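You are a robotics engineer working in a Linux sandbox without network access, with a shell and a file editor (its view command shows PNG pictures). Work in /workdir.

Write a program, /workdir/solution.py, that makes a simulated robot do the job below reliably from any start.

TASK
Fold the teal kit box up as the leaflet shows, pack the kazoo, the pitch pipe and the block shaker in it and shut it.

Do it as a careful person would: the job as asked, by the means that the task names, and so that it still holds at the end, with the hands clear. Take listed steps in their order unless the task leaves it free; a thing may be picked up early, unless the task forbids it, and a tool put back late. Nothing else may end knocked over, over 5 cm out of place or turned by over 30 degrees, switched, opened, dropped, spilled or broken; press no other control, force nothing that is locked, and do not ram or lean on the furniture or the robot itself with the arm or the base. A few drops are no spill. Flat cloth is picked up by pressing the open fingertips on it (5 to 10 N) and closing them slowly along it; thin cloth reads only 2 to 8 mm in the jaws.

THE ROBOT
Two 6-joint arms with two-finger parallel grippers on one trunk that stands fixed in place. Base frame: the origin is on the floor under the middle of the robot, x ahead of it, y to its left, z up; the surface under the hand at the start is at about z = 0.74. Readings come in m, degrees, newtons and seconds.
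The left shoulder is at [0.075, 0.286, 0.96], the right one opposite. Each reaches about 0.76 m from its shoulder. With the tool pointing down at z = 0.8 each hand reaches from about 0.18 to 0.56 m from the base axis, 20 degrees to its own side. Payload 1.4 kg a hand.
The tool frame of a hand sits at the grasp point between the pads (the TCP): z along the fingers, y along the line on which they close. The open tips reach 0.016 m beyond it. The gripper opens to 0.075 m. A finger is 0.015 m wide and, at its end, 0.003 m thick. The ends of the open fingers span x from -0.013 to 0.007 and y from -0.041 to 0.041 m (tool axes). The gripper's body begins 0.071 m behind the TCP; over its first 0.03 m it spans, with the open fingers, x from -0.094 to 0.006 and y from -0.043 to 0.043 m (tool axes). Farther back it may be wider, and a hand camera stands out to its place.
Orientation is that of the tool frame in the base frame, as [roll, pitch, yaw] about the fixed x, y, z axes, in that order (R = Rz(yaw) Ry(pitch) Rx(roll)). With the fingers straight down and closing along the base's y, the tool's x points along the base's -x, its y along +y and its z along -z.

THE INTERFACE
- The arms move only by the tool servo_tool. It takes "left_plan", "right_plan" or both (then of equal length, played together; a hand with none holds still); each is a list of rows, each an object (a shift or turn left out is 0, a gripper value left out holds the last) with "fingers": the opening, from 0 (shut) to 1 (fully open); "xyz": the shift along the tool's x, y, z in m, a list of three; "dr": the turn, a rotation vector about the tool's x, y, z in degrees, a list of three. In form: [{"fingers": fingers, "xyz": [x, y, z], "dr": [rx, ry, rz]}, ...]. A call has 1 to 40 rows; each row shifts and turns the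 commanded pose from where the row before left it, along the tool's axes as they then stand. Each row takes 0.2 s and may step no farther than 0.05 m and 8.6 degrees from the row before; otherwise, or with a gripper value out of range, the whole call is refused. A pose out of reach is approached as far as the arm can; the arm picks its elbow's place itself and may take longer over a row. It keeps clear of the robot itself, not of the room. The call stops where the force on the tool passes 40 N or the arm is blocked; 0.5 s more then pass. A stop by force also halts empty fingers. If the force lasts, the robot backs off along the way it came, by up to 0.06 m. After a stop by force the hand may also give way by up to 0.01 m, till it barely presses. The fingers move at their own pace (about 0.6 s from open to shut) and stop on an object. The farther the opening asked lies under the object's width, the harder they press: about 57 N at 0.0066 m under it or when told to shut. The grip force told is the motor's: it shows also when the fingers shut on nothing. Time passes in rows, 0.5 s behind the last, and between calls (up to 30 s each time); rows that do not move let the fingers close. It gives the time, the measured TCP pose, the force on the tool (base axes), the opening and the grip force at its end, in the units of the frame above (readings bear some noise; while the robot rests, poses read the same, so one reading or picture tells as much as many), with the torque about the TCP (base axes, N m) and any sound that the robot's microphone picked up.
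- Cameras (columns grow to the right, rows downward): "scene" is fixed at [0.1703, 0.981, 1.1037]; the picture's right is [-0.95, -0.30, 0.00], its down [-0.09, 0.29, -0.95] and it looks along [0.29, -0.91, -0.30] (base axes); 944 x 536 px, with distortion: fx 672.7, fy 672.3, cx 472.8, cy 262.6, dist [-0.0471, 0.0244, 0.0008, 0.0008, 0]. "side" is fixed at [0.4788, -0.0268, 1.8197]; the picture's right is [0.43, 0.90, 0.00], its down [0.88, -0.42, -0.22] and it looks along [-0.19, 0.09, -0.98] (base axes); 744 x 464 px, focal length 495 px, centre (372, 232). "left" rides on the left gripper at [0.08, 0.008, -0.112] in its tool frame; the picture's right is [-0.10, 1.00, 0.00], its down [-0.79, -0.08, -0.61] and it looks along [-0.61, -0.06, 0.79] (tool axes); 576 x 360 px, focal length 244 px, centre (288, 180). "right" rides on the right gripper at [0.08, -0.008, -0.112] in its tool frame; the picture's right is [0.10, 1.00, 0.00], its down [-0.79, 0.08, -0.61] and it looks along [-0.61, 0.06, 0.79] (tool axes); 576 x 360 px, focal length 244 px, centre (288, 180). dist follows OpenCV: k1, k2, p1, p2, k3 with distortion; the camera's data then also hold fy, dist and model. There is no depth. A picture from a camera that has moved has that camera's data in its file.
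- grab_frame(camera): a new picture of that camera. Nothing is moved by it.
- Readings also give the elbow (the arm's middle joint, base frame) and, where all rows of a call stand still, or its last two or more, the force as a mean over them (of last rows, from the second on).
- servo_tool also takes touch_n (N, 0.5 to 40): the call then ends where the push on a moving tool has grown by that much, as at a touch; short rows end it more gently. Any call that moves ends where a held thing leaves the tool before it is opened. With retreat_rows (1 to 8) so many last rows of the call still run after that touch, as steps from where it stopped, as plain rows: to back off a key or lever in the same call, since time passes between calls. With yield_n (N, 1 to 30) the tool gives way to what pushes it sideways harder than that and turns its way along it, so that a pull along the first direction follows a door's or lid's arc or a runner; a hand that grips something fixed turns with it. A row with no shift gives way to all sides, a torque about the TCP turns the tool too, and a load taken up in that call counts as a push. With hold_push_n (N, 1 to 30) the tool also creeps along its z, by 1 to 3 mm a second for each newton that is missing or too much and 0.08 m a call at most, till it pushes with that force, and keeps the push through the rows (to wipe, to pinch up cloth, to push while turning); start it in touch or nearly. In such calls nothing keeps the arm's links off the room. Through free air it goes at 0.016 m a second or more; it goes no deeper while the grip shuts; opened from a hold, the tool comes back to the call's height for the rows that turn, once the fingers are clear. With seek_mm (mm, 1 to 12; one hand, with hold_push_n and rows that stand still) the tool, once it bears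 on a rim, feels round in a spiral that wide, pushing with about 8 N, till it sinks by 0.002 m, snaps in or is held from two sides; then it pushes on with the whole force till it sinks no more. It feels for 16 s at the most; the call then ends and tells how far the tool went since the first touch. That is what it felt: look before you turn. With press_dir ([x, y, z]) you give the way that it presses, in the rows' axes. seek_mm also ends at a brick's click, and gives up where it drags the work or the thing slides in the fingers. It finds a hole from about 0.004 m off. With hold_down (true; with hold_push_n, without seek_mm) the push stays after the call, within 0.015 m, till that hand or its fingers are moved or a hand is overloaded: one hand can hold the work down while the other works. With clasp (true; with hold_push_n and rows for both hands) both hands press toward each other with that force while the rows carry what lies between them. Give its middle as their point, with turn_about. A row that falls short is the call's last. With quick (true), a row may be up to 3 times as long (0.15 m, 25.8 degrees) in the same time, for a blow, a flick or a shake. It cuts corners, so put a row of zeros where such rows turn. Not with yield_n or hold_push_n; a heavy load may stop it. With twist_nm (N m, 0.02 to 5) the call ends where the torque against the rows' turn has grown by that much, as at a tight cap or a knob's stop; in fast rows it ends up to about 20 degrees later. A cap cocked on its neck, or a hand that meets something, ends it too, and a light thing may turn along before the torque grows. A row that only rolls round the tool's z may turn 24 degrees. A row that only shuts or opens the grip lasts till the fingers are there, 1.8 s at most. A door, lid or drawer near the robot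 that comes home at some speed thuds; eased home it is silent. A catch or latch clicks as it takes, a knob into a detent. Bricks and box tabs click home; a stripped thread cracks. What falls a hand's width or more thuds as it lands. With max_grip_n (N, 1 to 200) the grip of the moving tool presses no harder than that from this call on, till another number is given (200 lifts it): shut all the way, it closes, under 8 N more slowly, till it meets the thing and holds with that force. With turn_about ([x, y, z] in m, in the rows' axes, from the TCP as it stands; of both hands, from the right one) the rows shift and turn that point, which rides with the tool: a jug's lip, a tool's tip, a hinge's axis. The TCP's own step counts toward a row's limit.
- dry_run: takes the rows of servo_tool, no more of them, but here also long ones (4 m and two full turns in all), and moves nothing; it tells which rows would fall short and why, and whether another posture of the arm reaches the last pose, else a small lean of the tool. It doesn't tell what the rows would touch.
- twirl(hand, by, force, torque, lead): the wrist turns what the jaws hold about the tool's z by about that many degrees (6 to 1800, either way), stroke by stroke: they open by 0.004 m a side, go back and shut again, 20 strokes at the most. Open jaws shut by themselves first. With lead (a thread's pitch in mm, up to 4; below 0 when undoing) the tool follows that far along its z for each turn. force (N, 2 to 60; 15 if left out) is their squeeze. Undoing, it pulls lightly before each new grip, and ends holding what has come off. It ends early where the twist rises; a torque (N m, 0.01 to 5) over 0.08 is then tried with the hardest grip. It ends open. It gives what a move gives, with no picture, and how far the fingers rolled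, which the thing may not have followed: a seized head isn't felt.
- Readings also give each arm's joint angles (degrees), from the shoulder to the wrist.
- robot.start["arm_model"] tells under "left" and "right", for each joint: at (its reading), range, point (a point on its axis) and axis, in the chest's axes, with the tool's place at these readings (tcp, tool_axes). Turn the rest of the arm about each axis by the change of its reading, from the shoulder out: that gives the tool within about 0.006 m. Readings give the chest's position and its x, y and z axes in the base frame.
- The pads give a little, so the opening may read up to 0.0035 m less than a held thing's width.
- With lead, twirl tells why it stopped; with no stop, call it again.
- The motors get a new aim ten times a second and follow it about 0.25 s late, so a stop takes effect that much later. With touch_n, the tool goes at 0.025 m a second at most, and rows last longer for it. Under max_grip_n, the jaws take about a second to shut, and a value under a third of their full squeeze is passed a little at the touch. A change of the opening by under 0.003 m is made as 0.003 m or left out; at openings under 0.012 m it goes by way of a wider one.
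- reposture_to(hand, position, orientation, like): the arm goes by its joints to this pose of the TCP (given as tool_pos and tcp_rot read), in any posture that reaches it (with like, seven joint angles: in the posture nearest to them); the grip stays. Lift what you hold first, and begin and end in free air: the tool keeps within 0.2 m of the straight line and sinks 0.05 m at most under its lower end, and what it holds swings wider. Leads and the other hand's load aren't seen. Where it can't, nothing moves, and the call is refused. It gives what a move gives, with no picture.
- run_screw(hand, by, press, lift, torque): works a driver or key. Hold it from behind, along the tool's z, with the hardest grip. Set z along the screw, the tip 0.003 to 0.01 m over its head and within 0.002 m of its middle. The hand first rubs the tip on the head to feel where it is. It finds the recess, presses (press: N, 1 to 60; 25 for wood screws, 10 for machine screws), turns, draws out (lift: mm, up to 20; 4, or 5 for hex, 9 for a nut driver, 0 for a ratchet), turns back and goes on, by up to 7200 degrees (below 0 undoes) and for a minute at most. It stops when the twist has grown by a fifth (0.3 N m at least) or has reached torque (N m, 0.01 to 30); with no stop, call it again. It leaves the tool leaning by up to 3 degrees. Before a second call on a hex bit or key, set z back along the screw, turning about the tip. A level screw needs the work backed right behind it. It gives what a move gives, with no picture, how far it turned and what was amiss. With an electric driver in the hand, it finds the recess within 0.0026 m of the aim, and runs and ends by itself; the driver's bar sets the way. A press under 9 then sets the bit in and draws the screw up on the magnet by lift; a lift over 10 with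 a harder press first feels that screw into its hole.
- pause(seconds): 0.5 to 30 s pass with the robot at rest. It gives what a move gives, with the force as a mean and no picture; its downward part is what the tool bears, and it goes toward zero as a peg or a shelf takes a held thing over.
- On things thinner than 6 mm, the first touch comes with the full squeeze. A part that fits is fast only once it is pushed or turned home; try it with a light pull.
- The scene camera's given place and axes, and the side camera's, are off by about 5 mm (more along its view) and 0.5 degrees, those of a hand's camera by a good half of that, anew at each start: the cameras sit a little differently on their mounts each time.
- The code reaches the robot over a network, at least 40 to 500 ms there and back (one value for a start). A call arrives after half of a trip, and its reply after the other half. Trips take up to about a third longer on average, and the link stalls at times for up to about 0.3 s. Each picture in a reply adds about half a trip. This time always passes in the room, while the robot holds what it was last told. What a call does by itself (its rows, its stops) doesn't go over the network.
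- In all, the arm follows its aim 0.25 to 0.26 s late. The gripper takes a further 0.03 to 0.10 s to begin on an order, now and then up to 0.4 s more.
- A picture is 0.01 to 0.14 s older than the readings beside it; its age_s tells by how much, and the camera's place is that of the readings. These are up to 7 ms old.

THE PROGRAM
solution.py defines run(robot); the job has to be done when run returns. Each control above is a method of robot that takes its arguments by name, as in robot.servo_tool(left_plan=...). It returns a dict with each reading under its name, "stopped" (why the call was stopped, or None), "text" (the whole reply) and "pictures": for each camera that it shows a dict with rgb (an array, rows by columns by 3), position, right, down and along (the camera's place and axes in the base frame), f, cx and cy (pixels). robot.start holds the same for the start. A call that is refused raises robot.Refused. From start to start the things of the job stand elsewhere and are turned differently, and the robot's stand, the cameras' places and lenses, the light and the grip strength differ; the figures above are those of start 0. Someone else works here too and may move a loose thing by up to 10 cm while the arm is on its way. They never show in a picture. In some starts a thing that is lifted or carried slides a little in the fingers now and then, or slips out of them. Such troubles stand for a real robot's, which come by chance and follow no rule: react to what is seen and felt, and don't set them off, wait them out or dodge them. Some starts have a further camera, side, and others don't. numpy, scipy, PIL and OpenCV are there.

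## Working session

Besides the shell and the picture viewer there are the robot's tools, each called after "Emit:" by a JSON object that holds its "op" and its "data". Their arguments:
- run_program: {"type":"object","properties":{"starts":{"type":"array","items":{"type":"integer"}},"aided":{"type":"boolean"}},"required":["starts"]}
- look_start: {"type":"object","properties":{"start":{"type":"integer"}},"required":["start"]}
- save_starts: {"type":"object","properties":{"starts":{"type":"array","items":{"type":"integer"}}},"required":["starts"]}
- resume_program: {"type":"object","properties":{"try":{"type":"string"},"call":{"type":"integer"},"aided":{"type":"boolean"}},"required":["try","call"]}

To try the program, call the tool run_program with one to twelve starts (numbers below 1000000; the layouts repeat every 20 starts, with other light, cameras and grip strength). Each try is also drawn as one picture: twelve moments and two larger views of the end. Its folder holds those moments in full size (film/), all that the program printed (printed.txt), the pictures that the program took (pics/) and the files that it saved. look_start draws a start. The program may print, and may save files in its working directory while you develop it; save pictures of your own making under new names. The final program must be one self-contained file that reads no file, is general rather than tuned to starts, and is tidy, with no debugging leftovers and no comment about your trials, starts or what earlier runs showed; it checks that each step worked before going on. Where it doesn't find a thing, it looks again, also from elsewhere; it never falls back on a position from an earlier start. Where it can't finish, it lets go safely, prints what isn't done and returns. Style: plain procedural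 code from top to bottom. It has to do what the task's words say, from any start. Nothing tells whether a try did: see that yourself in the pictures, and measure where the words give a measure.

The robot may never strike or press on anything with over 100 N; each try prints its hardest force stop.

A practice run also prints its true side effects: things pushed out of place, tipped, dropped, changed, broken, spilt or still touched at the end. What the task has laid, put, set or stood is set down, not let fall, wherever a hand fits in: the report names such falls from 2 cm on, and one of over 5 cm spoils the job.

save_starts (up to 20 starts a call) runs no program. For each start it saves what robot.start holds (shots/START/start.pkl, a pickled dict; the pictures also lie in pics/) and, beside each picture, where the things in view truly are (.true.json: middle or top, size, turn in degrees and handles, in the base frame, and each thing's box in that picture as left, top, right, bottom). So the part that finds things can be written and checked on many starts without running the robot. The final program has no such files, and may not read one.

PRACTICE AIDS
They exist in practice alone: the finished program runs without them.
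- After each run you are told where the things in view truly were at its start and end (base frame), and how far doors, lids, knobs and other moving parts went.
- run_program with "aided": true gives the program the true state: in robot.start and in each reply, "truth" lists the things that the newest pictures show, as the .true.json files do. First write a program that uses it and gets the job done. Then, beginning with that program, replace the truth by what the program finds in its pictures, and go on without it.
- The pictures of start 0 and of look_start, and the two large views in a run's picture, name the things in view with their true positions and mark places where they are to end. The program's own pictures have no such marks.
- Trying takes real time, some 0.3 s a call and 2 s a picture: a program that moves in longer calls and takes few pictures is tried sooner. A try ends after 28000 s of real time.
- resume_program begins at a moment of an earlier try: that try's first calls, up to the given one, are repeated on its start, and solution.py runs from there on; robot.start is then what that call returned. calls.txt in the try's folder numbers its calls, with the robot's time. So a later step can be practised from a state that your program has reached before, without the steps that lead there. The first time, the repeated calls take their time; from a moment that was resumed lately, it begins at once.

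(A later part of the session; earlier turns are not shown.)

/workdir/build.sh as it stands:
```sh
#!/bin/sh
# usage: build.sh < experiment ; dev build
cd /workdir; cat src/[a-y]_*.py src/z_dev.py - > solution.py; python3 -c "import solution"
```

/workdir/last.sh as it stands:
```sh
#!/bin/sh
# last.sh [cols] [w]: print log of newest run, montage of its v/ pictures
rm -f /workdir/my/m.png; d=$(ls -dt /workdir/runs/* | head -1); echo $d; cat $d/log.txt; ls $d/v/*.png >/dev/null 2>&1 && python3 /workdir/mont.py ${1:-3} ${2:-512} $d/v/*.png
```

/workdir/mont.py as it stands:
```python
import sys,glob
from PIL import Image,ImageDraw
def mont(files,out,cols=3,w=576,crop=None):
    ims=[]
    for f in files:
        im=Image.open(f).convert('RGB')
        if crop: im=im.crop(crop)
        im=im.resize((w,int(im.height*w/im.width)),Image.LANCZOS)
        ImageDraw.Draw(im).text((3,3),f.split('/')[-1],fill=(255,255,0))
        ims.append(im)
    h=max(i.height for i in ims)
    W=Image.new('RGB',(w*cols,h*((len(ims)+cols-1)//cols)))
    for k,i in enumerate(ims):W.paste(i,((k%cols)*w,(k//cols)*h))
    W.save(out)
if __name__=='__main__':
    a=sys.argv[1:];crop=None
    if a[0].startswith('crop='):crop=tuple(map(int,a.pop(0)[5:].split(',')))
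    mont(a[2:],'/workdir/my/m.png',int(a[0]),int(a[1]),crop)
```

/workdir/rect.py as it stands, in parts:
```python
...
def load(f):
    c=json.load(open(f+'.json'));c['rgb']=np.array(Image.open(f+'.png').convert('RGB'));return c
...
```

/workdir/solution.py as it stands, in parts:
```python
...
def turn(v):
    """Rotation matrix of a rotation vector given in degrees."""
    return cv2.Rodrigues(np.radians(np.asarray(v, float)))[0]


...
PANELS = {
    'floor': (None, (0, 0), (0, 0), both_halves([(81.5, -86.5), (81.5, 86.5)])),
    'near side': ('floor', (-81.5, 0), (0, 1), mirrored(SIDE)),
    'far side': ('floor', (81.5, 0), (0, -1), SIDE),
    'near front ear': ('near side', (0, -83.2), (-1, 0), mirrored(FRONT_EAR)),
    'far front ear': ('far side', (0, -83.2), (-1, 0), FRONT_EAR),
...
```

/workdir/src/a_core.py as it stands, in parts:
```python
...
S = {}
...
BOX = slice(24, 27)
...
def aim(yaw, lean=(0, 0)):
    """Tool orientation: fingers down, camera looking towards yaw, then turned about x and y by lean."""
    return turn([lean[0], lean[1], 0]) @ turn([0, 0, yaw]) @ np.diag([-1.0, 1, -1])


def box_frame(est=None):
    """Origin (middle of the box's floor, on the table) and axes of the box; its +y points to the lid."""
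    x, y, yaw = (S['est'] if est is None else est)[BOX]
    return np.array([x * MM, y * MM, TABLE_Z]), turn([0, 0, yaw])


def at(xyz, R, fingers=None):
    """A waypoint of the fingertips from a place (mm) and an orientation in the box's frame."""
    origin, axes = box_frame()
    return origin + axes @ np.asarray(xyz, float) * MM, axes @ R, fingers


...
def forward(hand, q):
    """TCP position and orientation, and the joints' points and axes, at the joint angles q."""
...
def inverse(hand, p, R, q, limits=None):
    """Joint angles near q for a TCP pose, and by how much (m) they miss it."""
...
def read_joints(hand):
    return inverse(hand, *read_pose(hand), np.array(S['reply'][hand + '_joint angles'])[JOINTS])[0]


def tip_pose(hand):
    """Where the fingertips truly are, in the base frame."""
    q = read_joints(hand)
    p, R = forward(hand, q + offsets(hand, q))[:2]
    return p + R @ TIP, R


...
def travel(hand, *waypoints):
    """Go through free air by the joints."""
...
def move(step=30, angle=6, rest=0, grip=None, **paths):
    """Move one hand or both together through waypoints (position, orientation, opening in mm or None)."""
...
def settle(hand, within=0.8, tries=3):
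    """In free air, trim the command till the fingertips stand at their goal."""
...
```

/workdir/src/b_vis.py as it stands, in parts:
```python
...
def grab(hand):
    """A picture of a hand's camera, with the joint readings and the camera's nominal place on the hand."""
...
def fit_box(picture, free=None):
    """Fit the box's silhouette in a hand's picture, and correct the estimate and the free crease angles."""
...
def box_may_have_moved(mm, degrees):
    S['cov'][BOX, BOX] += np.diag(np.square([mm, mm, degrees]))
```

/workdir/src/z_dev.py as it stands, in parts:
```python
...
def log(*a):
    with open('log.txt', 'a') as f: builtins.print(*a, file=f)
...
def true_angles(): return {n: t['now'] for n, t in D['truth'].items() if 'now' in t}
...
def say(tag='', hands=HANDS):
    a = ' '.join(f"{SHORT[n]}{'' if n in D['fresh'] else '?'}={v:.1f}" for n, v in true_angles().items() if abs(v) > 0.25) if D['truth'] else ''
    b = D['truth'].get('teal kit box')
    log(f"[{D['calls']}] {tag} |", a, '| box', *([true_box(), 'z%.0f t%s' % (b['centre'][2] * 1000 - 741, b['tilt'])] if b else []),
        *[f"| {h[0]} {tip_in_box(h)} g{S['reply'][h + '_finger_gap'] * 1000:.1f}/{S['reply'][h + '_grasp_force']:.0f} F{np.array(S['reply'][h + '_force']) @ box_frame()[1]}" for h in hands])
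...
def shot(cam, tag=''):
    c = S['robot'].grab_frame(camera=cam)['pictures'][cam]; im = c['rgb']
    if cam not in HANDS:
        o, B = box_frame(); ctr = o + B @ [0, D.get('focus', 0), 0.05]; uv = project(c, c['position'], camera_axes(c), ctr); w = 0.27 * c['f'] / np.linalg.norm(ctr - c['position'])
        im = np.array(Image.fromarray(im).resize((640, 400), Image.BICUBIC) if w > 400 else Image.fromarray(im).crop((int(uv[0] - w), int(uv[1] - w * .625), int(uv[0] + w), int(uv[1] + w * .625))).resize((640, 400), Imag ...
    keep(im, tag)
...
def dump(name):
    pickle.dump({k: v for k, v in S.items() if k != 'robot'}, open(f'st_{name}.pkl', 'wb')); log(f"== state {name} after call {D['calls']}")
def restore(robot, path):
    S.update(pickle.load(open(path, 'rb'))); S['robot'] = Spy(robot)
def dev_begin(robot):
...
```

```bash
cd /workdir && ./last.sh 2 640
```

```text
/workdir/runs/011_start13
(70, 87, array([ 0.3,  1.8, -0.5,  0.3,  0.3,  0.1]))
[7] settled |  | box [365. 103.  -3.] z0 t0 | l [-101.1   -0.4    6.7] g61.4/0 F[-0.   0.7 -0.8]
[8] down 3.0 |  | box [365. 103.  -3.] z0 t0 | l [-100.    -1.5    1.2] g61.4/0 F[-1.9  1.7 29.7]
[10] down 2.2 |  | box [365. 103.  -3.] z0 t0 | l [-99.4  -1.    1.2] g61.4/0 F[-8.1  0.6 25.9]
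== state a after call 10
[11] close 2.3 |  | box [364. 103.  -3.] z0 t0 | l [-97.9  -1.3   0.9] g57.0/7 F[-7.4 -0.7 25.2]
[13] lean 0 1.2 | nS=1.4 | box [364. 103.  -3.] z0 t0 | l [-97.8  -1.1   1.7] g56.6/6 F[-8.4 -0.3 22.1]
[14] lean -2 -1.1 | nS=4.4 | box [364. 103.  -3.] z0 t0 | l [-97.6  -1.    2.8] g56.6/6 F[-7.  -0.5 22.3]
[15] lean -5 -4.3 | nS=8.5 | box [364. 103.  -3.] z0 t0 | l [-97.7  -0.7   4.6] g56.6/6 F[-6.4 -1.9 21.8]
[16] lean -10 -9.5 | nS=15.3 | box [365. 103.  -3.] z0 t0 | l [-97.2  -0.6   7.2] g55.7/10 F[-5.9 -0.3 20.5]
[17] lean -15 -13.2 | nS=0.6 | box [363. 102.  -4.] z0 t0 | l [-86.4  -1.8   6.2] g27.8/0 F[ 0.1  1.2 16.5]
[18] lean -20 -19.3 | nS=0.6 | box [359. 101.  -4.] z0 t0 | l [-77.   -2.2   3.3] g0.0/0 F[-1.1  0.7 13.9]
[21] released | nS=0.6 | box [359. 102.  -4.] z1 t0 | l [-105.7   -4.3   24.5] g69.4/0 F[ 1.9 -1.7 -2.2]
```

```bash
cd /workdir && cat > exp.py <<'E'
def finger(xyz, R, gap, toward, cmd=None):
    y = R[:, 1] * np.sign(R[:, 1] @ toward)
    return at(np.array(xyz, float) - y * gap / 2, R, gap if cmd is None else cmd)
def roll(h):
    R = box_frame()[1].T @ tip_pose(h)[1]
    return np.degrees(np.arcsin(R[2, 1] * np.sign(R[0, 1])))
def stiff(h):
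    q = read_joints(h); qc = inverse(h, *S['hand'][h]['command'], q)[0]
    p, R, pts, ax = forward(h, q); F = np.array(S['reply'][h + '_force']); T = np.array(S['reply'][h + '_ft_torque'])
    tau = np.cross(ax, p - pts) @ F + ax @ T
    log('   dq', (qc - q).round(2).tolist(), 'tau', tau.round(2).tolist(), 'K', -tau / np.radians(qc - q))
def exp(robot):
    dev_begin(robot)
    inn = np.array([1., 0, 0])
    off = None
    for x0, grip, rate, top in ((-76, 8, 5, 25), (-76, 14, 5, 25), (-76, 14, 5, 45), (-76, 8, 5, 45), (-70, 14, 5, 45)):
        gap = 131 + x0
        P = lambda z, lean, cmd=None, g=gap: finger((x0, 0, z), aim(-90, (0, -lean)), g, inn, cmd)
        travel('left', P(60, 3), P(15, 3)); box_may_have_moved(5, 1); fit_box(grab('left')); log('TRIAL', x0, grip, rate, top, S['fit'][2:4], S['est'][BOX])
        move(left=[P(8, 3)]); settle('left')
        move(left=[P(-22, 3)], step=5); say('down %.1f' % roll('left'), ['left']); stiff('left')
        move(left=[P(-22, 3, 0, gap - 4)], grip=grip, rest=2); say('close %.1f' % roll('left'), ['left'])
        g = S['reply']['left_finger_gap'] * 1000
        move(left=[P(-22, -top, 0, g)], angle=rate); say(f'lean %.1f' % roll('left'), ['left']); stiff('left'); shot('left', 'c'); 
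        move(left=[P(-22, -top, 70, 70), P(20, -top, 70, 70)], step=10); say('released', [])
        if true_angles()['near side'] > 8: break
    else: return
    dump('a'); shot('scene', 'c')
E
./build.sh < exp.py
```

```text
(no output)
```

Emit:
{"op": "run_program", "data": {"starts": [13], "aided": true}}

```text
start 13: the program ran to its end; ended at 66 s after 36 calls; force stops 0; side effects: none; picture: runs/012_start13/film.png
truly, at the start (base frame, m): teal kit box middle [0.365, 0.103, 0.741], turned -3.0 degrees; kazoo middle [0.323, -0.196, 0.753], turned 91.0 degrees; teal kit box inside top [0.365, 0.104, 0.743], turned -3.0 degrees; pitch pipe middle [0.555, -0.205, 0.749], turned 166.0 degrees; block shaker middle [0.412, -0.341, 0.755], turned -123.0 degrees; teal kit box left side middle [0.261, 0.108, 0.741], turned to 0.0 degrees (shut 90.0, open 0.0); teal kit box front wall middle [0.359, -0.007, 0.741], turned to -0.0 degrees (shut 90.0, open 0.0); teal kit box left front ear middle [0.255, -0.003, 0.741], turned to -0.0 degrees (shut 90.0, open 0.0); teal kit box wall top middle [0.357, -0.032, 0.741], turned to -0.0 degrees (shut 90.0, open 0.0); teal kit box inner wall middle [0.356, -0.058, 0.741], turned to 0.0 degrees (shut 90.0, open 0.0); teal kit box back wall middle [0.371, 0.212, 0.741], turned to -0.0 degrees (shut 90.0, open 0.0); teal kit box right side middle [0.469, 0.097, 0.741], turned to 0.0 degrees (shut 90.0, open 0.0); teal kit box left back ear middle [0.267, 0.217, 0.741], turned to 0.0 degrees (shut 90.0, open 0.0); teal kit box right front ear middle [0.462, -0.015, 0.741], turned to -0.0 degrees (shut 90.0, open 0.0); teal kit box right back ear middle [0.475, 0.205, 0.741], turned to 0.0 degrees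 (shut 90.0, open 0.0); leaflet middle [0.61, 0.089, 0.873], turned -91.0 degrees
truly, at the end (base frame, m): teal kit box middle [0.351, 0.104, 0.742], turned -3.0 degrees; kazoo middle [0.323, -0.196, 0.753], turned 91.0 degrees; teal kit box inside top [0.351, 0.106, 0.743], turned -3.0 degrees; pitch pipe middle [0.555, -0.205, 0.749], turned 166.0 degrees; block shaker middle [0.412, -0.341, 0.755], turned -123.0 degrees; teal kit box left side middle [0.247, 0.109, 0.745], turned to 9.4 degrees (shut 90.0, open 0.0); teal kit box left front ear middle [0.242, -0.002, 0.745], turned to 0.0 degrees (shut 90.0, open 0.0); teal kit box left back ear middle [0.253, 0.218, 0.745], turned to 0.0 degrees (shut 90.0, open 0.0); teal kit box front wall middle [0.346, -0.005, 0.742], turned to 0.1 degrees (shut 90.0, open 0.0); teal kit box back wall middle [0.356, 0.213, 0.741], turned to -0.0 degrees (shut 90.0, open 0.0); teal kit box wall top middle [0.345, -0.031, 0.742], turned to -0.0 degrees (shut 90.0, open 0.0); teal kit box inner wall middle [0.343, -0.056, 0.742], turned to -0.0 degrees (shut 90.0, open 0.0); teal kit box right side middle [0.455, 0.099, 0.742], turned to 0.0 degrees (shut 90.0, open 0.0); teal kit box right front ear middle [0.45, -0.012, 0.742], turned to 0.0 degrees (shut 90.0, open 0.0); teal kit box left lid wing middle [0.267, 0.325, 0.742], turned to 0.1 degrees (shut 90.0, open 0.0); teal kit box right back ear middle [0.46, 0.208, 0.742], turned to 0.0 degrees (shut 90.0, open 0.0)
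truly, parts that move: teal kit box left side turns from 90 (shut) to 0 (open) degrees: 0 at the start, 0 to 10.9 on the way, 9.4 at the end; teal kit box front wall turns from 90 (shut) to 0 (open) degrees: -0 at the start, -0 to 0.1 on the way, 0.1 at the end; teal kit box left front ear turns from 90 (shut) to 0 (open) degrees: -0 at the start, -0 to -0 on the way, 0 at the end; teal kit box wall top turns from 90 (shut) to 0 (open) degrees: -0 at the start, -0 to -0 on the way, -0 at the end; teal kit box inner wall turns from 90 (shut) to 0 (open) degrees: 0 at the start, 0 to 0 on the way, -0 at the end; teal kit box back wall turns from 90 (shut) to 0 (open) degrees: -0 at the start, -0 to -0 on the way, -0 at the end; teal kit box right side turns from 90 (shut) to 0 (open) degrees: 0 at the start, 0 to 0 on the way, 0 at the end; teal kit box left back ear turns from 90 (shut) to 0 (open) degrees: 0 at the start, 0 to 0 on the way, 0 at the end
```

```bash
cd /workdir && ./last.sh 2 640
```

```text
/workdir/runs/012_start13
TRIAL -76 8 5 25 (85, 88) [363.2  90.6  -3.9]
[9] down 2.9 |  | box [365. 103.  -3.] z0 t0 | l [-103.3   -1.4    1.3] g55.4/0 F[-2.5  1.1 24.8]
   dq [0.22, 5.08, 1.64, -5.81, -0.32, 0.09] tau [0.22, -5.68, -1.93, 1.6, 0.05, 0.05] K [-58.8  64.2  67.3  15.8   8.5 -32.9]
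[10] close 2.8 |  | box [363. 103.  -3.] z0 t0 | l [-101.7   -1.4    1.3] g49.6/10 F[-4.8  0.6 23.8]
[11] lean -24.9 | nS=5.4 | box [361. 102.  -4.] z0 t0 | l [-95.5  -1.3  10.8] g30.7/0 F[-0.6  0.2  9.4]
   dq [-0.21, 3.26, 0.95, -3.81, -0.6, -0.88] tau [0.14, -2.56, -0.67, 1.09, -0.02, 0.15] K [37.7 45.1 40.2 16.3 -1.9  9.5]
[13] released | nS=5.4 | box [359. 102.  -4.] z1 t0
TRIAL -76 14 5 25 (71, 78) [357.5  89.2  -4.3]
[20] down 2.9 | nS=5.4 | box [359. 102.  -4.] z0 t0 | l [-105.8    2.1    1.3] g54.4/0 F[-2.2  1.6 27.9]
   dq [-0.03, 5.31, 1.1, -6.08, -0.01, 0.11] tau [0.09, -6.31, -2.19, 1.73, 0.26, 0.01] K [ 168.3   68.1  113.8   16.3 2899.3   -4.7]
[21] close 2.8 | nS=5.4 | box [357. 102.  -4.] z0 t0 | l [-103.6    2.7    1.4] g46.7/14 F[-5.5 -0.6 22.1]
[22] lean -26.3 | nS=6.5 | box [355. 101.  -4.] z0 t0 | l [-99.6   2.2   9.6] g23.4/0 F[ 0.3 -0.7  9.5]
   dq [-0.11, 2.76, 0.83, -4.75, -0.27, -1.02] tau [0.11, -2.71, -1.01, 0.92, -0.13, 0.17] K [ 56.8  56.3  69.7  11.2 -27.9   9.3]
[24] released | nS=6.4 | box [354. 102.  -3.] z1 t0
TRIAL -76 14 5 45 (79, 83) [352.7  90.3  -3.5]
[31] down 2.8 | nS=6.4 | box [354. 102.  -3.] z0 t0 | l [-103.9    0.5    1.2] g55.0/0 F[-3.9  0.9 26.9]
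   dq [-0.19, 5.43, 1.12, -5.65, -0.25, -0.47] tau [0.47, -6.05, -1.99, 1.67, 0.11, 0.19] K [137.9  63.7 101.6  16.9  25.3  23.6]
[32] close 2.9 | nS=6.3 | box [353. 102.  -3.] z0 t0 | l [-102.     0.3    1.4] g47.7/10 F[-5.9 -0.7 24.6]
[33] lean -46.4 | nS=10.9 | box [352. 102.  -3.] z0 t0 | l [-94.8  -0.   13.6] g17.9/0 F[-2.1  1.2  8.2]
   dq [-0.04, 2.16, 0.16, -3.25, 0.27, -0.92] tau [0.12, -1.83, 0.39, 1.76, -0.13, 0.32] K [ 169.9   48.6 -140.1   31.1   28.4   20.2]
[35] released | nS=9.4 | box [351. 104.  -3.] z1 t0
== state a after call 35
```

```bash
cd /workdir && python3 -c "
import pickle,numpy as np
np.set_printoptions(precision=1,suppress=True,linewidth=200)
e,c=pickle.load(open('my/cal_13.pkl','rb'));print(e);print(np.sqrt(np.diag(c)))"
cat >> src/z_dev.py <<'E'
def finger(xyz, R, gap, toward, cmd=None):
    y = R[:, 1] * np.sign(R[:, 1] @ toward)
    return at(np.array(xyz, float) - y * gap / 2, R, gap if cmd is None else cmd)
def stiff(h):
    q = read_joints(h); qc = inverse(h, *S['hand'][h]['command'], q)[0]
    p, R, pts, ax = forward(h, q); F = np.array(S['reply'][h + '_force']); T = np.array(S['reply'][h + '_ft_torque'])
    tau = np.cross(ax, p - pts) @ F + ax @ T
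    log('   dq', (qc - q).round(2).tolist(), 'tau', tau.round(2).tolist(), 'K', -tau / np.radians(qc - q))
E
cat > exp.py <<'E'
def exp(robot):
    restore(robot, '/workdir/runs/012_start13/st_a.pkl')
    S['angles']['near side'] = 9
    Rr = aim(70, (15, 0))
    travel('left', at((-140, 30, 60), aim(-90), 0)); box_may_have_moved(5, 1); fit_box(grab('left'), {'near side': 5}); log(S['fit'][2:], S['angles'])
    travel('right', at((60, -45, 100), Rr, 0), at((60, -45, 20), Rr, 0)); move(right=[at((60, -45, -15), Rr)], step=8)
    R = aim(-90, (0, -25))
    move(left=[at((-135, 30, 20), R, 0), at((-135, 30, 8), R, 0)], step=10); settle('left'); move(left=[at((-135, 30, 1), R, 0)], step=4); say('down'); shot('left', 'down')
    move(left=[at((-118, 30, 1), R, 0)], step=4); say('in', ['left']); shot('left', 'in')
    def pos(a, r=28): # finger under the flap at angle a
        a = np.radians(a); return (-81.5 - r * np.cos(a) - 4.5 * np.sin(a), 30, 1.5 + r * np.sin(a) - 4.5 * np.cos(a))
    last = 20
    for a in (30, 45, 60, 75, 90, 105, 120, 135):
        RR = lambda a: aim(-90, (0, -25 + max(0, a - 50) * 0.8))
        move(left=[at(pos(b), RR(b), 0) for b in range(last, a + 1, 5)], step=5); say(f'at {a}', ['left'])
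        b = max(15, a - 50)
        move(left=[at(pos(c), RR(c), 0) for c in range(a, b - 1, -10)], step=8); say(f'   back to {b}', [])
        last = b
    S['robot'].pause(seconds=20); say('later', []); shot('left', 'e'); shot('scene', 'e'); dump('b')
E
./build.sh < exp.py
```

```text
[  0.7  -1.    0.   -1.2  -0.5   1.6   1.9  -1.7   1.5   0.2  -0.1  -0.1  -0.4  -1.    0.4   0.7   2.4  -0.9   5.4  -1.6  -3.2   0.    0.   -0.1 364.8  96.3  -4. ]
[0.4 0.5 0.8 0.4 0.2 0.5 0.4 0.6 0.4 0.2 0.2 0.2 0.3 0.6 1.  0.6 0.2 0.5 0.5 0.6 0.5 0.2 0.2 0.2 2.1 2.6 0.5]
```

Emit:
{"op": "resume_program", "data": {"try": "012_start13", "call": 35, "aided": true}}

```text
start 13: the program ran to its end; ended at 73 s after 2 calls; force stops 0; side effects: none; picture: runs/013_start13/film.png
truly, at the start (base frame, m): teal kit box middle [0.365, 0.103, 0.741], turned -3.0 degrees; kazoo middle [0.323, -0.196, 0.753], turned 91.0 degrees; teal kit box inside top [0.365, 0.104, 0.743], turned -3.0 degrees; pitch pipe middle [0.555, -0.205, 0.749], turned 166.0 degrees; block shaker middle [0.412, -0.341, 0.755], turned -123.0 degrees; teal kit box left side middle [0.261, 0.108, 0.741], turned to 0.0 degrees (shut 90.0, open 0.0); teal kit box front wall middle [0.359, -0.007, 0.741], turned to -0.0 degrees (shut 90.0, open 0.0); teal kit box left front ear middle [0.255, -0.003, 0.741], turned to -0.0 degrees (shut 90.0, open 0.0); teal kit box wall top middle [0.357, -0.032, 0.741], turned to -0.0 degrees (shut 90.0, open 0.0); teal kit box inner wall middle [0.356, -0.058, 0.741], turned to 0.0 degrees (shut 90.0, open 0.0); teal kit box back wall middle [0.371, 0.212, 0.741], turned to -0.0 degrees (shut 90.0, open 0.0); teal kit box right side middle [0.469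, 0.097, 0.741], turned to 0.0 degrees (shut 90.0, open 0.0); teal kit box left back ear middle [0.267, 0.217, 0.741], turned to 0.0 degrees (shut 90.0, open 0.0); teal kit box right front ear middle [0.462, -0.015, 0.741], turned to -0.0 degrees (shut 90.0, open 0.0); teal kit box right back ear middle [0.475, 0.205, 0.741], turned to 0.0 degrees (shut 90.0, open 0.0); leaflet middle [0.61, 0.089, 0.873], turned -91.0 degrees
truly, at the end (base frame, m): teal kit box middle [0.351, 0.104, 0.742], turned -3.0 degrees; kazoo middle [0.323, -0.196, 0.753], turned 91.0 degrees; teal kit box inside top [0.351, 0.106, 0.743], turned -3.0 degrees; pitch pipe middle [0.555, -0.205, 0.749], turned 166.0 degrees; block shaker middle [0.412, -0.341, 0.755], turned -123.0 degrees; teal kit box left side middle [0.247, 0.109, 0.745], turned to 9.4 degrees (shut 90.0, open 0.0); teal kit box left back ear middle [0.253, 0.218, 0.745], turned to 0.0 degrees (shut 90.0, open 0.0); teal kit box left front ear middle [0.242, -0.002, 0.745], turned to 0.0 degrees (shut 90.0, open 0.0); teal kit box back wall middle [0.356, 0.213, 0.741], turned to -0.0 degrees (shut 90.0, open 0.0); teal kit box front wall middle [0.346, -0.005, 0.742], turned to 0.1 degrees (shut 90.0, open 0.0); teal kit box left lid wing middle [0.267, 0.325, 0.742], turned to 0.1 degrees (shut 90.0, open 0.0); teal kit box wall top middle [0.345, -0.031, 0.742], turned to -0.0 degrees (shut 90.0, open 0.0); teal kit box inner wall middle [0.343, -0.056, 0.742], turned to -0.0 degrees (shut 90.0, open 0.0); teal kit box lid middle [0.361, 0.317, 0.741], turned to 0.0 degrees (shut 90.0, open 0.0); teal kit box right side middle [0.455, 0.099, 0.742], turned to 0.0 degrees (shut 90.0, open 0.0); teal kit box right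 back ear middle [0.46, 0.208, 0.742], turned to 0.0 degrees (shut 90.0, open 0.0)
truly, parts that move: teal kit box left side turns from 90 (shut) to 0 (open) degrees: 0 at the start, 0 to 10.9 on the way, 9.4 at the end; teal kit box front wall turns from 90 (shut) to 0 (open) degrees: -0 at the start, -0 to 0.1 on the way, 0.1 at the end; teal kit box left front ear turns from 90 (shut) to 0 (open) degrees: -0 at the start, -0 to -0 on the way, 0 at the end; teal kit box wall top turns from 90 (shut) to 0 (open) degrees: -0 at the start, -0 to -0 on the way, -0 at the end; teal kit box inner wall turns from 90 (shut) to 0 (open) degrees: 0 at the start, 0 to 0 on the way, -0 at the end; teal kit box back wall turns from 90 (shut) to 0 (open) degrees: -0 at the start, -0 to -0 on the way, -0 at the end; teal kit box right side turns from 90 (shut) to 0 (open) degrees: 0 at the start, 0 to 0 on the way, 0 at the end; teal kit box left back ear turns from 90 (shut) to 0 (open) degrees: 0 at the start, 0 to 0 on the way, 0 at the end
```

```bash
cd /workdir && ./last.sh 2 640
```

```text
/workdir/runs/013_start13
ERR Failed('a move was cut short: ["left hand out of reach, approached as far as the arm can: row 27 (row 27: the arm would meet the robot\'s body; short by 0.003 m and 2.0 degrees)"]') ["exp:travel('left', at((-140, 30, 60), aim(-90), 0)); box_may_have_moved(5,", 'travel:play({hand: path})', 'play:send({hand: [step_to(hand, *row) for row in path[first:first + 40]] fo']
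[1] end | nS=9.4 | box [351. 104.  -3.] z1 t0 | l [-138.5   26.9   60.3] g0.0/29 F[ 2.1 -0.8  0.6] | r [ -24.8 -472.6  200.5] g0.0/39 F[ 1.7 -0.6  1.3]
```

```bash
cd /workdir && cat > lay.py <<'E'
import json, glob, numpy as np, cv2
import solution as s
def things(k):
    T = {}
    for f in glob.glob(f'shots/{k}/pics/*.true.json'):
        d = json.load(open(f))
        for t in (d if isinstance(d, list) else d['things']): T[t['name']] = t
    return T
if __name__ == '__main__':
    W, H, sc = 400, 330, 310
    big = np.full((4 * H, 5 * W, 3), 255, np.uint8)
    for k in range(20):
        T = things(k); im = big[k // 5 * H:(k // 5 + 1) * H, k % 5 * W:(k % 5 + 1) * W]
        px = lambda p: np.array([W / 2 - p[1] * sc, H - 10 - p[0] * sc]).astype(int)
        def poly(P, c): cv2.polylines(im, [np.array([px(p) for p in P], np.int32)], True, c, 1, cv2.LINE_AA)
        b = T['teal kit box']; R = s.turn([0, 0, b['yaw']])[:2, :2]; o = np.array(b['centre'][:2])
        for n, p in s.PANELS.items(): poly(np.array(p[3]) / 1000 @ R.T + o, (128, 128, 0))
        for n, t in T.items():
            if 'kit box' in n or 'size' not in t: continue
            Q = s.turn([0, 0, t['yaw']])[:2, :2]; h = np.array(t['size'][:2]) / 2
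            poly(np.array([[-1, -1], [1, -1], [1, 1], [-1, 1]]) * h @ Q.T + t['centre'][:2], (0, 0, 200) if n in ('kazoo', 'pitch pipe', 'block shaker') else (90, 90, 90))
        for sg in (1, -1):
            cv2.circle(im, tuple(int(v) for v in px((0.06, sg * 0.3))), 8, (0, 0, 0), -1); cv2.circle(im, tuple(int(v) for v in px((0.06, sg * 0.3))), int(0.5 * sc), (200, 200, 200), 1)
        poly([(0.13, 0.38), (0.13, -0.38), (0, -0.38), (0, 0.38)], (0, 0, 0))
        cv2.putText(im, str(k), (5, 20), 0, 0.6, (0, 0, 0)); cv2.rectangle(im, (0, 0), (W - 1, H - 1), (0, 0, 0))
        l = T['leaflet']; lb = (np.array(l['centre'][:2]) - o) @ R
        print(k, (o * 1000).round(), b['yaw'], 'leaflet in box', (lb * 1000).round(), round(l['yaw'] - b['yaw'] + 90), [(n[:3], ((np.array(T[n]['centre'][:2]) - o) @ R * 1000).round().astype(int).tolist()) for n in ('kazoo', 'pitch pipe', 'block shaker') if n in T])
    cv2.imwrite('my/lay.png', big)
E
python3 lay.py
```

```text
Traceback (most recent call last):
  File "/workdir/lay.py", line 26, in <module>
    l = T['leaflet']; lb = (np.array(l['centre'][:2]) - o) @ R
        ~^^^^^^^^^^^
KeyError: 'leaflet'
```

View /workdir/my/lay.png

```text
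The path /workdir/my/lay.png does not exist. Please provide a valid path.
```

```bash
cd /workdir && sed -i "s/l = T\['leaflet'\]; lb/l = T.get('leaflet', {'centre': [0, 0], 'yaw': 0}); lb/" lay.py && python3 lay.py
```

```text
0 [450. 160.] -3.0 leaflet in box [-441. -183.] 93 [('kaz', [53, -430]), ('pit', [-167, -248]), ('blo', [61, -239])]
1 [292. -78.] 6.0 leaflet in box [-282.  108.] 84 [('kaz', [-93, -227]), ('pit', [3, -241]), ('blo', [102, -341])]
2 [378. 158.] 11.0 leaflet in box [-401.  -83.] 79 [('kaz', [14, -322]), ('pit', [144, -261]), ('blo', [51, -235])]
3 [302.  80.] 4.0 leaflet in box [-307.  -59.] 86 [('kaz', [-114, -268]), ('pit', [248, -235]), ('blo', [17, -265])]
4 [391.  55.] 30.0 leaflet in box [-366.  148.] 60 [('kaz', [-270, -254]), ('pit', [47, -252]), ('blo', [-44, -310])]
5 [290. 202.] 29.0 leaflet in box [-352.  -36.] 61 [('kaz', [4, -431]), ('pit', [-206, -256]), ('blo', [106, -341])]
6 [482. 163.] 24.0 leaflet in box [-507.   47.] 66 [('kaz', [-160, -196]), ('pit', [-87, -350]), ('blo', [107, -310])]
7 [311. 119.] -3.0 leaflet in box [-304. -135.] 93 [('kaz', [54, -281]), ('pit', [258, -308]), ('blo', [250, -178])]
8 [433. 174.] -3.0 leaflet in box [-423. -196.] 93 [('kaz', [-88, -238]), ('pit', [34, -291]), ('blo', [170, -289])]
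9 [392. -92.] -8.0 leaflet in box [-401.   37.] 98 [('kaz', [-125, -205]), ('pit', [167, -202]), ('blo', [-27, -276])]
10 [384. 251.] -10.0 leaflet in box [-335. -314.] 100 [('kaz', [128, -363]), ('pit', [87, -253]), ('blo', [-48, -269])]
11 [321.  20.] -15.0 leaflet in box [-305. -102.] 105 [('kaz', [27, -314]), ('pit', [237, -274]), ('blo', [187, -190])]
12 [360. 215.] 21.0 leaflet in box [-413.  -72.] 69 [('kaz', [-206, -383]), ('pit', [-91, -282]), ('blo', [20, -296])]
13 [365. 103.] -3.0 leaflet in box [245.  -1.] 2 [('kaz', [-26, -301]), ('pit', [206, -298]), ('blo', [70, -441])]
14 [400. 243.] 4.0 leaflet in box [-416. -215.] 86 [('kaz', [34, -459]), ('pit', [48, -277]), ('blo', [-95, -384])]
15 [326. 117.] 20.0 leaflet in box [-346.    2.] 70 [('kaz', [-1, -372]), ('pit', [-210, -335]), ('blo', [-161, -213])]
16 [302. 129.] 3.0 leaflet in box [264.   1.] 2 [('kaz', [-26, -382]), ('pit', [-116, -263]), ('blo', [105, -342])]
17 [330. 119.] -16.0 leaflet in box [268.  86.] 15 [('kaz', [194, -380]), ('pit', [89, -235]), ('blo', [271, -203])]
18 [386. 136.] 6.0 leaflet in box [-398.  -95.] 84 [('kaz', [-87, -405]), ('pit', [37, -358]), ('blo', [-72, -241])]
19 [486. 101.] -1.0 leaflet in box [-484. -109.] 91 [('kaz', [-97, -366]), ('pit', [174, -375]), ('blo', [117, -258])]
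```

View /workdir/my/lay.png

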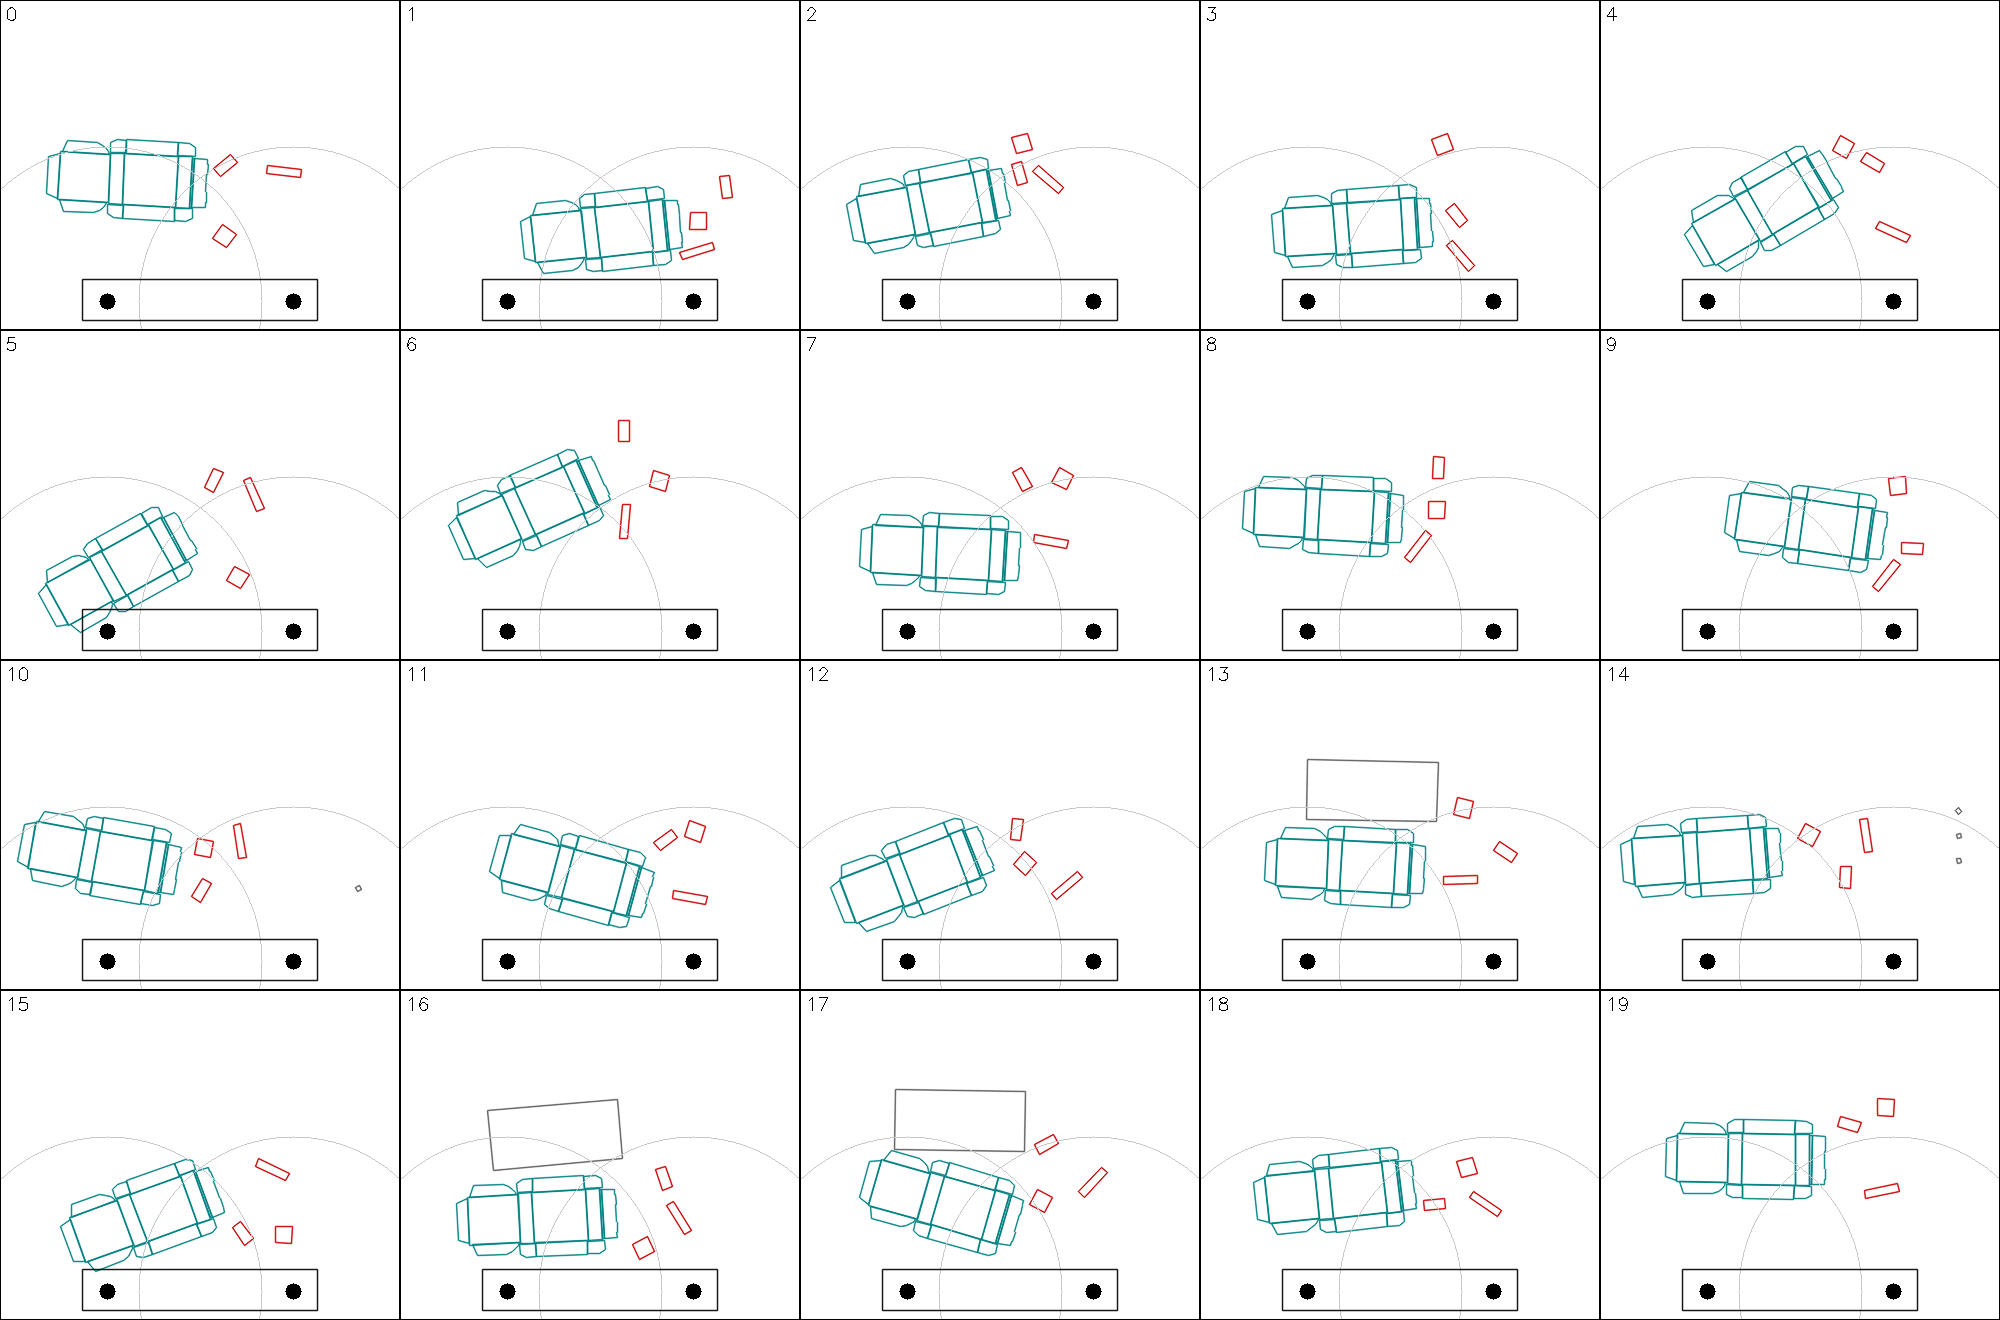

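```bash
cd /workdir && cat > exp.py <<'E'
def exp(robot):
    restore(robot, '/workdir/runs/012_start13/st_a.pkl')
    S['angles']['near side'] = 9
    Rr = aim(70, (15, 0))
    travel('left', at((-60, 60, 80), aim(-90), 0)); box_may_have_moved(5, 1); fit_box(grab('left'), {'near side': 5}); log(S['fit'][2:], S['angles'])
    move(left=[at((-20, 80, 20), aim(-90), 0)]); move(left=[at((-20, 80, -8), aim(-90), 0)], step=6); say('pressed', ['left'])
    move(left=[at((20, 80, -8), aim(-90), 0)], step=6); say('dragged', ['left'])
    move(left=[at((5, 80, 10), aim(-90), 0), at((-60, 60, 80), aim(-90), 0)], step=10); say('up', ['left'])
    box_may_have_moved(15, 3); fit_box(grab('left'), {'near side': 5}); log(S['fit'][2:], S['angles'], S['est'][BOX])
    travel('right', at((60, -45, 100), Rr, 0), at((60, -45, 20), Rr, 0)); move(right=[at((60, -45, -15), Rr)], step=8)
    R = aim(-90, (0, -10))
    move(left=[at((-100, 30, 30), R, 0), at((-133, 30, 20), R, 0), at((-133, 30, 8), R, 0)], step=10); settle('left'); move(left=[at((-133, 30, 1), R, 0)], step=4); say('down'); shot('left', 'down')
    move(left=[at((-118, 30, 1), R, 0)], step=4); say('in', ['left']); shot('left', 'in')
    def pos(a, r=30): # finger under the flap at angle a
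        a = np.radians(a); return (-81.5 - r * np.cos(a) - 6.5 * np.sin(a), 30, 1.5 + r * np.sin(a) - 6.5 * np.cos(a))
    last = 20
    for a in (30, 45, 60, 75, 90, 105, 120, 135):
        RR = lambda a: aim(-90, (0, -10 + max(0, a - 60) * 0.6))
        move(left=[at(pos(b), RR(b), 0) for b in range(last, a + 1, 5)], step=5); say(f'at {a}', ['left'])
        b = max(15, a - 50)
        move(left=[at(pos(c), RR(c), 0) for c in range(a, b - 1, -10)], step=8); say(f'   back to {b}', [])
        last = b
    S['robot'].pause(seconds=20); say('later', []); shot('left', 'e'); shot('scene', 'e'); dump('b')
E
./build.sh < exp.py
```

```text
(no output)
```

Emit:
{"op": "resume_program", "data": {"try": "012_start13", "call": 35, "aided": true}}

```text
start 13: the program ran to its end; ended at 122 s after 26 calls; force stops 0; side effects: wb box is still touched; picture: runs/014_start13/film.png
truly, at the start (base frame, m): teal kit box middle [0.365, 0.103, 0.741], turned -3.0 degrees; kazoo middle [0.323, -0.196, 0.753], turned 91.0 degrees; teal kit box inside top [0.365, 0.104, 0.743], turned -3.0 degrees; pitch pipe middle [0.555, -0.205, 0.749], turned 166.0 degrees; block shaker middle [0.412, -0.341, 0.755], turned -123.0 degrees; teal kit box left side middle [0.261, 0.108, 0.741], turned to 0.0 degrees (shut 90.0, open 0.0); teal kit box front wall middle [0.359, -0.007, 0.741], turned to -0.0 degrees (shut 90.0, open 0.0); teal kit box left front ear middle [0.255, -0.003, 0.741], turned to -0.0 degrees (shut 90.0, open 0.0); teal kit box wall top middle [0.357, -0.032, 0.741], turned to -0.0 degrees (shut 90.0, open 0.0); teal kit box inner wall middle [0.356, -0.058, 0.741], turned to 0.0 degrees (shut 90.0, open 0.0); teal kit box back wall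 middle [0.371, 0.212, 0.741], turned to -0.0 degrees (shut 90.0, open 0.0); teal kit box right side middle [0.469, 0.097, 0.741], turned to 0.0 degrees (shut 90.0, open 0.0); teal kit box left back ear middle [0.267, 0.217, 0.741], turned to 0.0 degrees (shut 90.0, open 0.0); teal kit box right front ear middle [0.462, -0.015, 0.741], turned to -0.0 degrees (shut 90.0, open 0.0); teal kit box right back ear middle [0.475, 0.205, 0.741], turned to 0.0 degrees (shut 90.0, open 0.0); leaflet middle [0.61, 0.089, 0.873], turned -91.0 degrees
truly, at the end (base frame, m): teal kit box middle [0.37, 0.11, 0.741], turned -5.0 degrees; kazoo middle [0.323, -0.196, 0.753], turned 91.0 degrees; teal kit box inside top [0.37, 0.112, 0.743], turned -5.0 degrees; pitch pipe middle [0.555, -0.205, 0.749], turned 166.0 degrees; block shaker middle [0.412, -0.341, 0.755], turned -123.0 degrees; teal kit box left side middle [0.267, 0.118, 0.745], turned to 9.3 degrees (shut 90.0, open 0.0); teal kit box right side middle [0.474, 0.102, 0.742], turned to 0.1 degrees (shut 90.0, open 0.0); teal kit box right front ear middle [0.465, -0.01, 0.742], turned to 0.0 degrees (shut 90.0, open 0.0); teal kit box front wall middle [0.362, 0.001, 0.742], turned to 0.1 degrees (shut 90.0, open 0.0); teal kit box left back ear middle [0.276, 0.227, 0.745], turned to 0.0 degrees (shut 90.0, open 0.0); teal kit box wall top middle [0.36, -0.025, 0.742], turned to -0.0 degrees (shut 90.0, open 0.0); teal kit box inner wall middle [0.357, -0.05, 0.742], turned to -0.0 degrees (shut 90.0, open 0.0); teal kit box back wall middle [0.379, 0.219, 0.741], turned to 0.0 degrees (shut 90.0, open 0.0); teal kit box left front ear middle [0.258, 0.007, 0.745], turned to 0.0 degrees (shut 90.0, open 0.0); teal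 kit box right back ear middle [0.483, 0.21, 0.742], turned to 0.0 degrees (shut 90.0, open 0.0); leaflet middle [0.61, 0.089, 0.873], turned -91.0 degrees
truly, parts that move: teal kit box left side turns from 90 (shut) to 0 (open) degrees: 0 at the start, 0 to 19.1 on the way, 9.3 at the end; teal kit box front wall turns from 90 (shut) to 0 (open) degrees: -0 at the start, -0 to 0.1 on the way, 0.1 at the end; teal kit box left front ear turns from 90 (shut) to 0 (open) degrees: -0 at the start, -0 to -0 on the way, 0 at the end; teal kit box wall top turns from 90 (shut) to 0 (open) degrees: -0 at the start, -0 to -0 on the way, -0 at the end; teal kit box inner wall turns from 90 (shut) to 0 (open) degrees: 0 at the start, 0 to 0 on the way, -0 at the end; teal kit box back wall turns from 90 (shut) to 0 (open) degrees: -0 at the start, -0 to -0 on the way, 0 at the end; teal kit box right side turns from 90 (shut) to 0 (open) degrees: 0 at the start, 0 to 0.1 on the way, 0.1 at the end; teal kit box left back ear turns from 90 (shut) to 0 (open) degrees: 0 at the start, 0 to 0 on the way, 0 at the end
```

```bash
cd /workdir && ./last.sh 2 640
```

```text
/workdir/runs/014_start13
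(125, 143, array([ 2.6, -4.5, -0. ,  0. , -0. ,  0.1,  0.3])) {'near side': np.float64(9.308687956802803)}
[4] pressed | nS=9.4 | box [351. 104.  -3.] z0 t0 | l [-21.8  82.1   1.8] g0.0/30 F[-2.4 -0.4 10.4]
[5] dragged | nS=9.5 | box [367. 107.  -3.] z0 t0 | l [-3.4 86.1  1.7] g0.0/29 F[-7.8  0.1  9.4]
[6] up | nS=9.5 | box [367. 107.  -3.] z1 t0 | l [-62.2  59.4  79.2] g0.0/30 F[ 2.7 -1.2 -0.8]
(127, 137, array([-14.9,  -5.2,   0.2,   0. ,  -0.1,   0.1,  -1.4])) {'near side': np.float64(7.914520331285761)} [365.   98.7  -3.7]
[13] down | nS=9.5 | box [367. 107.  -3.] z0 t0 | l [-134.8   33.1    0.6] g0.0/29 F[-2.5  1.1  5. ] | r [ 58.1 -44.5   2.1] g0.0/40 F[-0.  -1.1  6.8]
[15] in | nS=9.5 | box [367. 107.  -3.] z0 t0 | l [-133.8   33.2    0.4] g0.0/29 F[-6.4 -0.2  8.3]
[17] at 30 | nS=15.1 | box [368. 108.  -4.] z1 t0 | l [-121.7   34.6    7.4] g0.0/30 F[-1.   0.7 -3.4]
[18]    back to 15 | nS=10.3 | box [369. 108.  -4.] z0 t0
[19] at 45 | nS=19.1 | box [369. 109.  -4.] z1 t0 | l [-119.5   35.8   14.3] g0.0/30 F[-2.2 -0.9 -3.6]
[20]    back to 15 | nS=6.3 | box [369. 109.  -4.] z0 t0
[21] at 60 | nS=14.0 | box [370. 110.  -5.] z0 t0 | l [-106.7   28.9   23.2] g0.0/30 F[-0.6 -0.1 -1. ]
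[22]    back to 15 | nS=4.3 | box [370. 110.  -5.] z0 t0
[23] at 75 | nS=9.4 | box [370. 110.  -5.] z0 t0 | l [-96.   29.7  28.2] g0.0/29 F[-2.3  0.9  0.9]
[24]    back to 25 | nS=7.4 | box [370. 110.  -5.] z0 t0
ERR Failed("a move was cut short: ['left hand out of reach, approached as far as the arm can: row 14 (row 14: the arm would meet the other arm; short by 0.004 m and 3.0 degrees)']") ['exp:move(left=[at(pos(b), RR(b), 0) for b in range(last, a + 1, 5)], step=', 'move:play({hand: solve(hand, poses[hand] + poses[hand][-1:] * rest) for han', 'play:send({hand: [step_to(hand, *row) for row in path[first:first + 40]] fo']
[25] end | nS=9.3 | box [370. 110.  -5.] z0 t0 | l [-91.4  29.6  29.8] g0.0/29 F[-2.6  1.3  1. ] | r [ 59.4 -43.4   2. ] g0.0/40 F[-1.9 -2.8  7.9]
```

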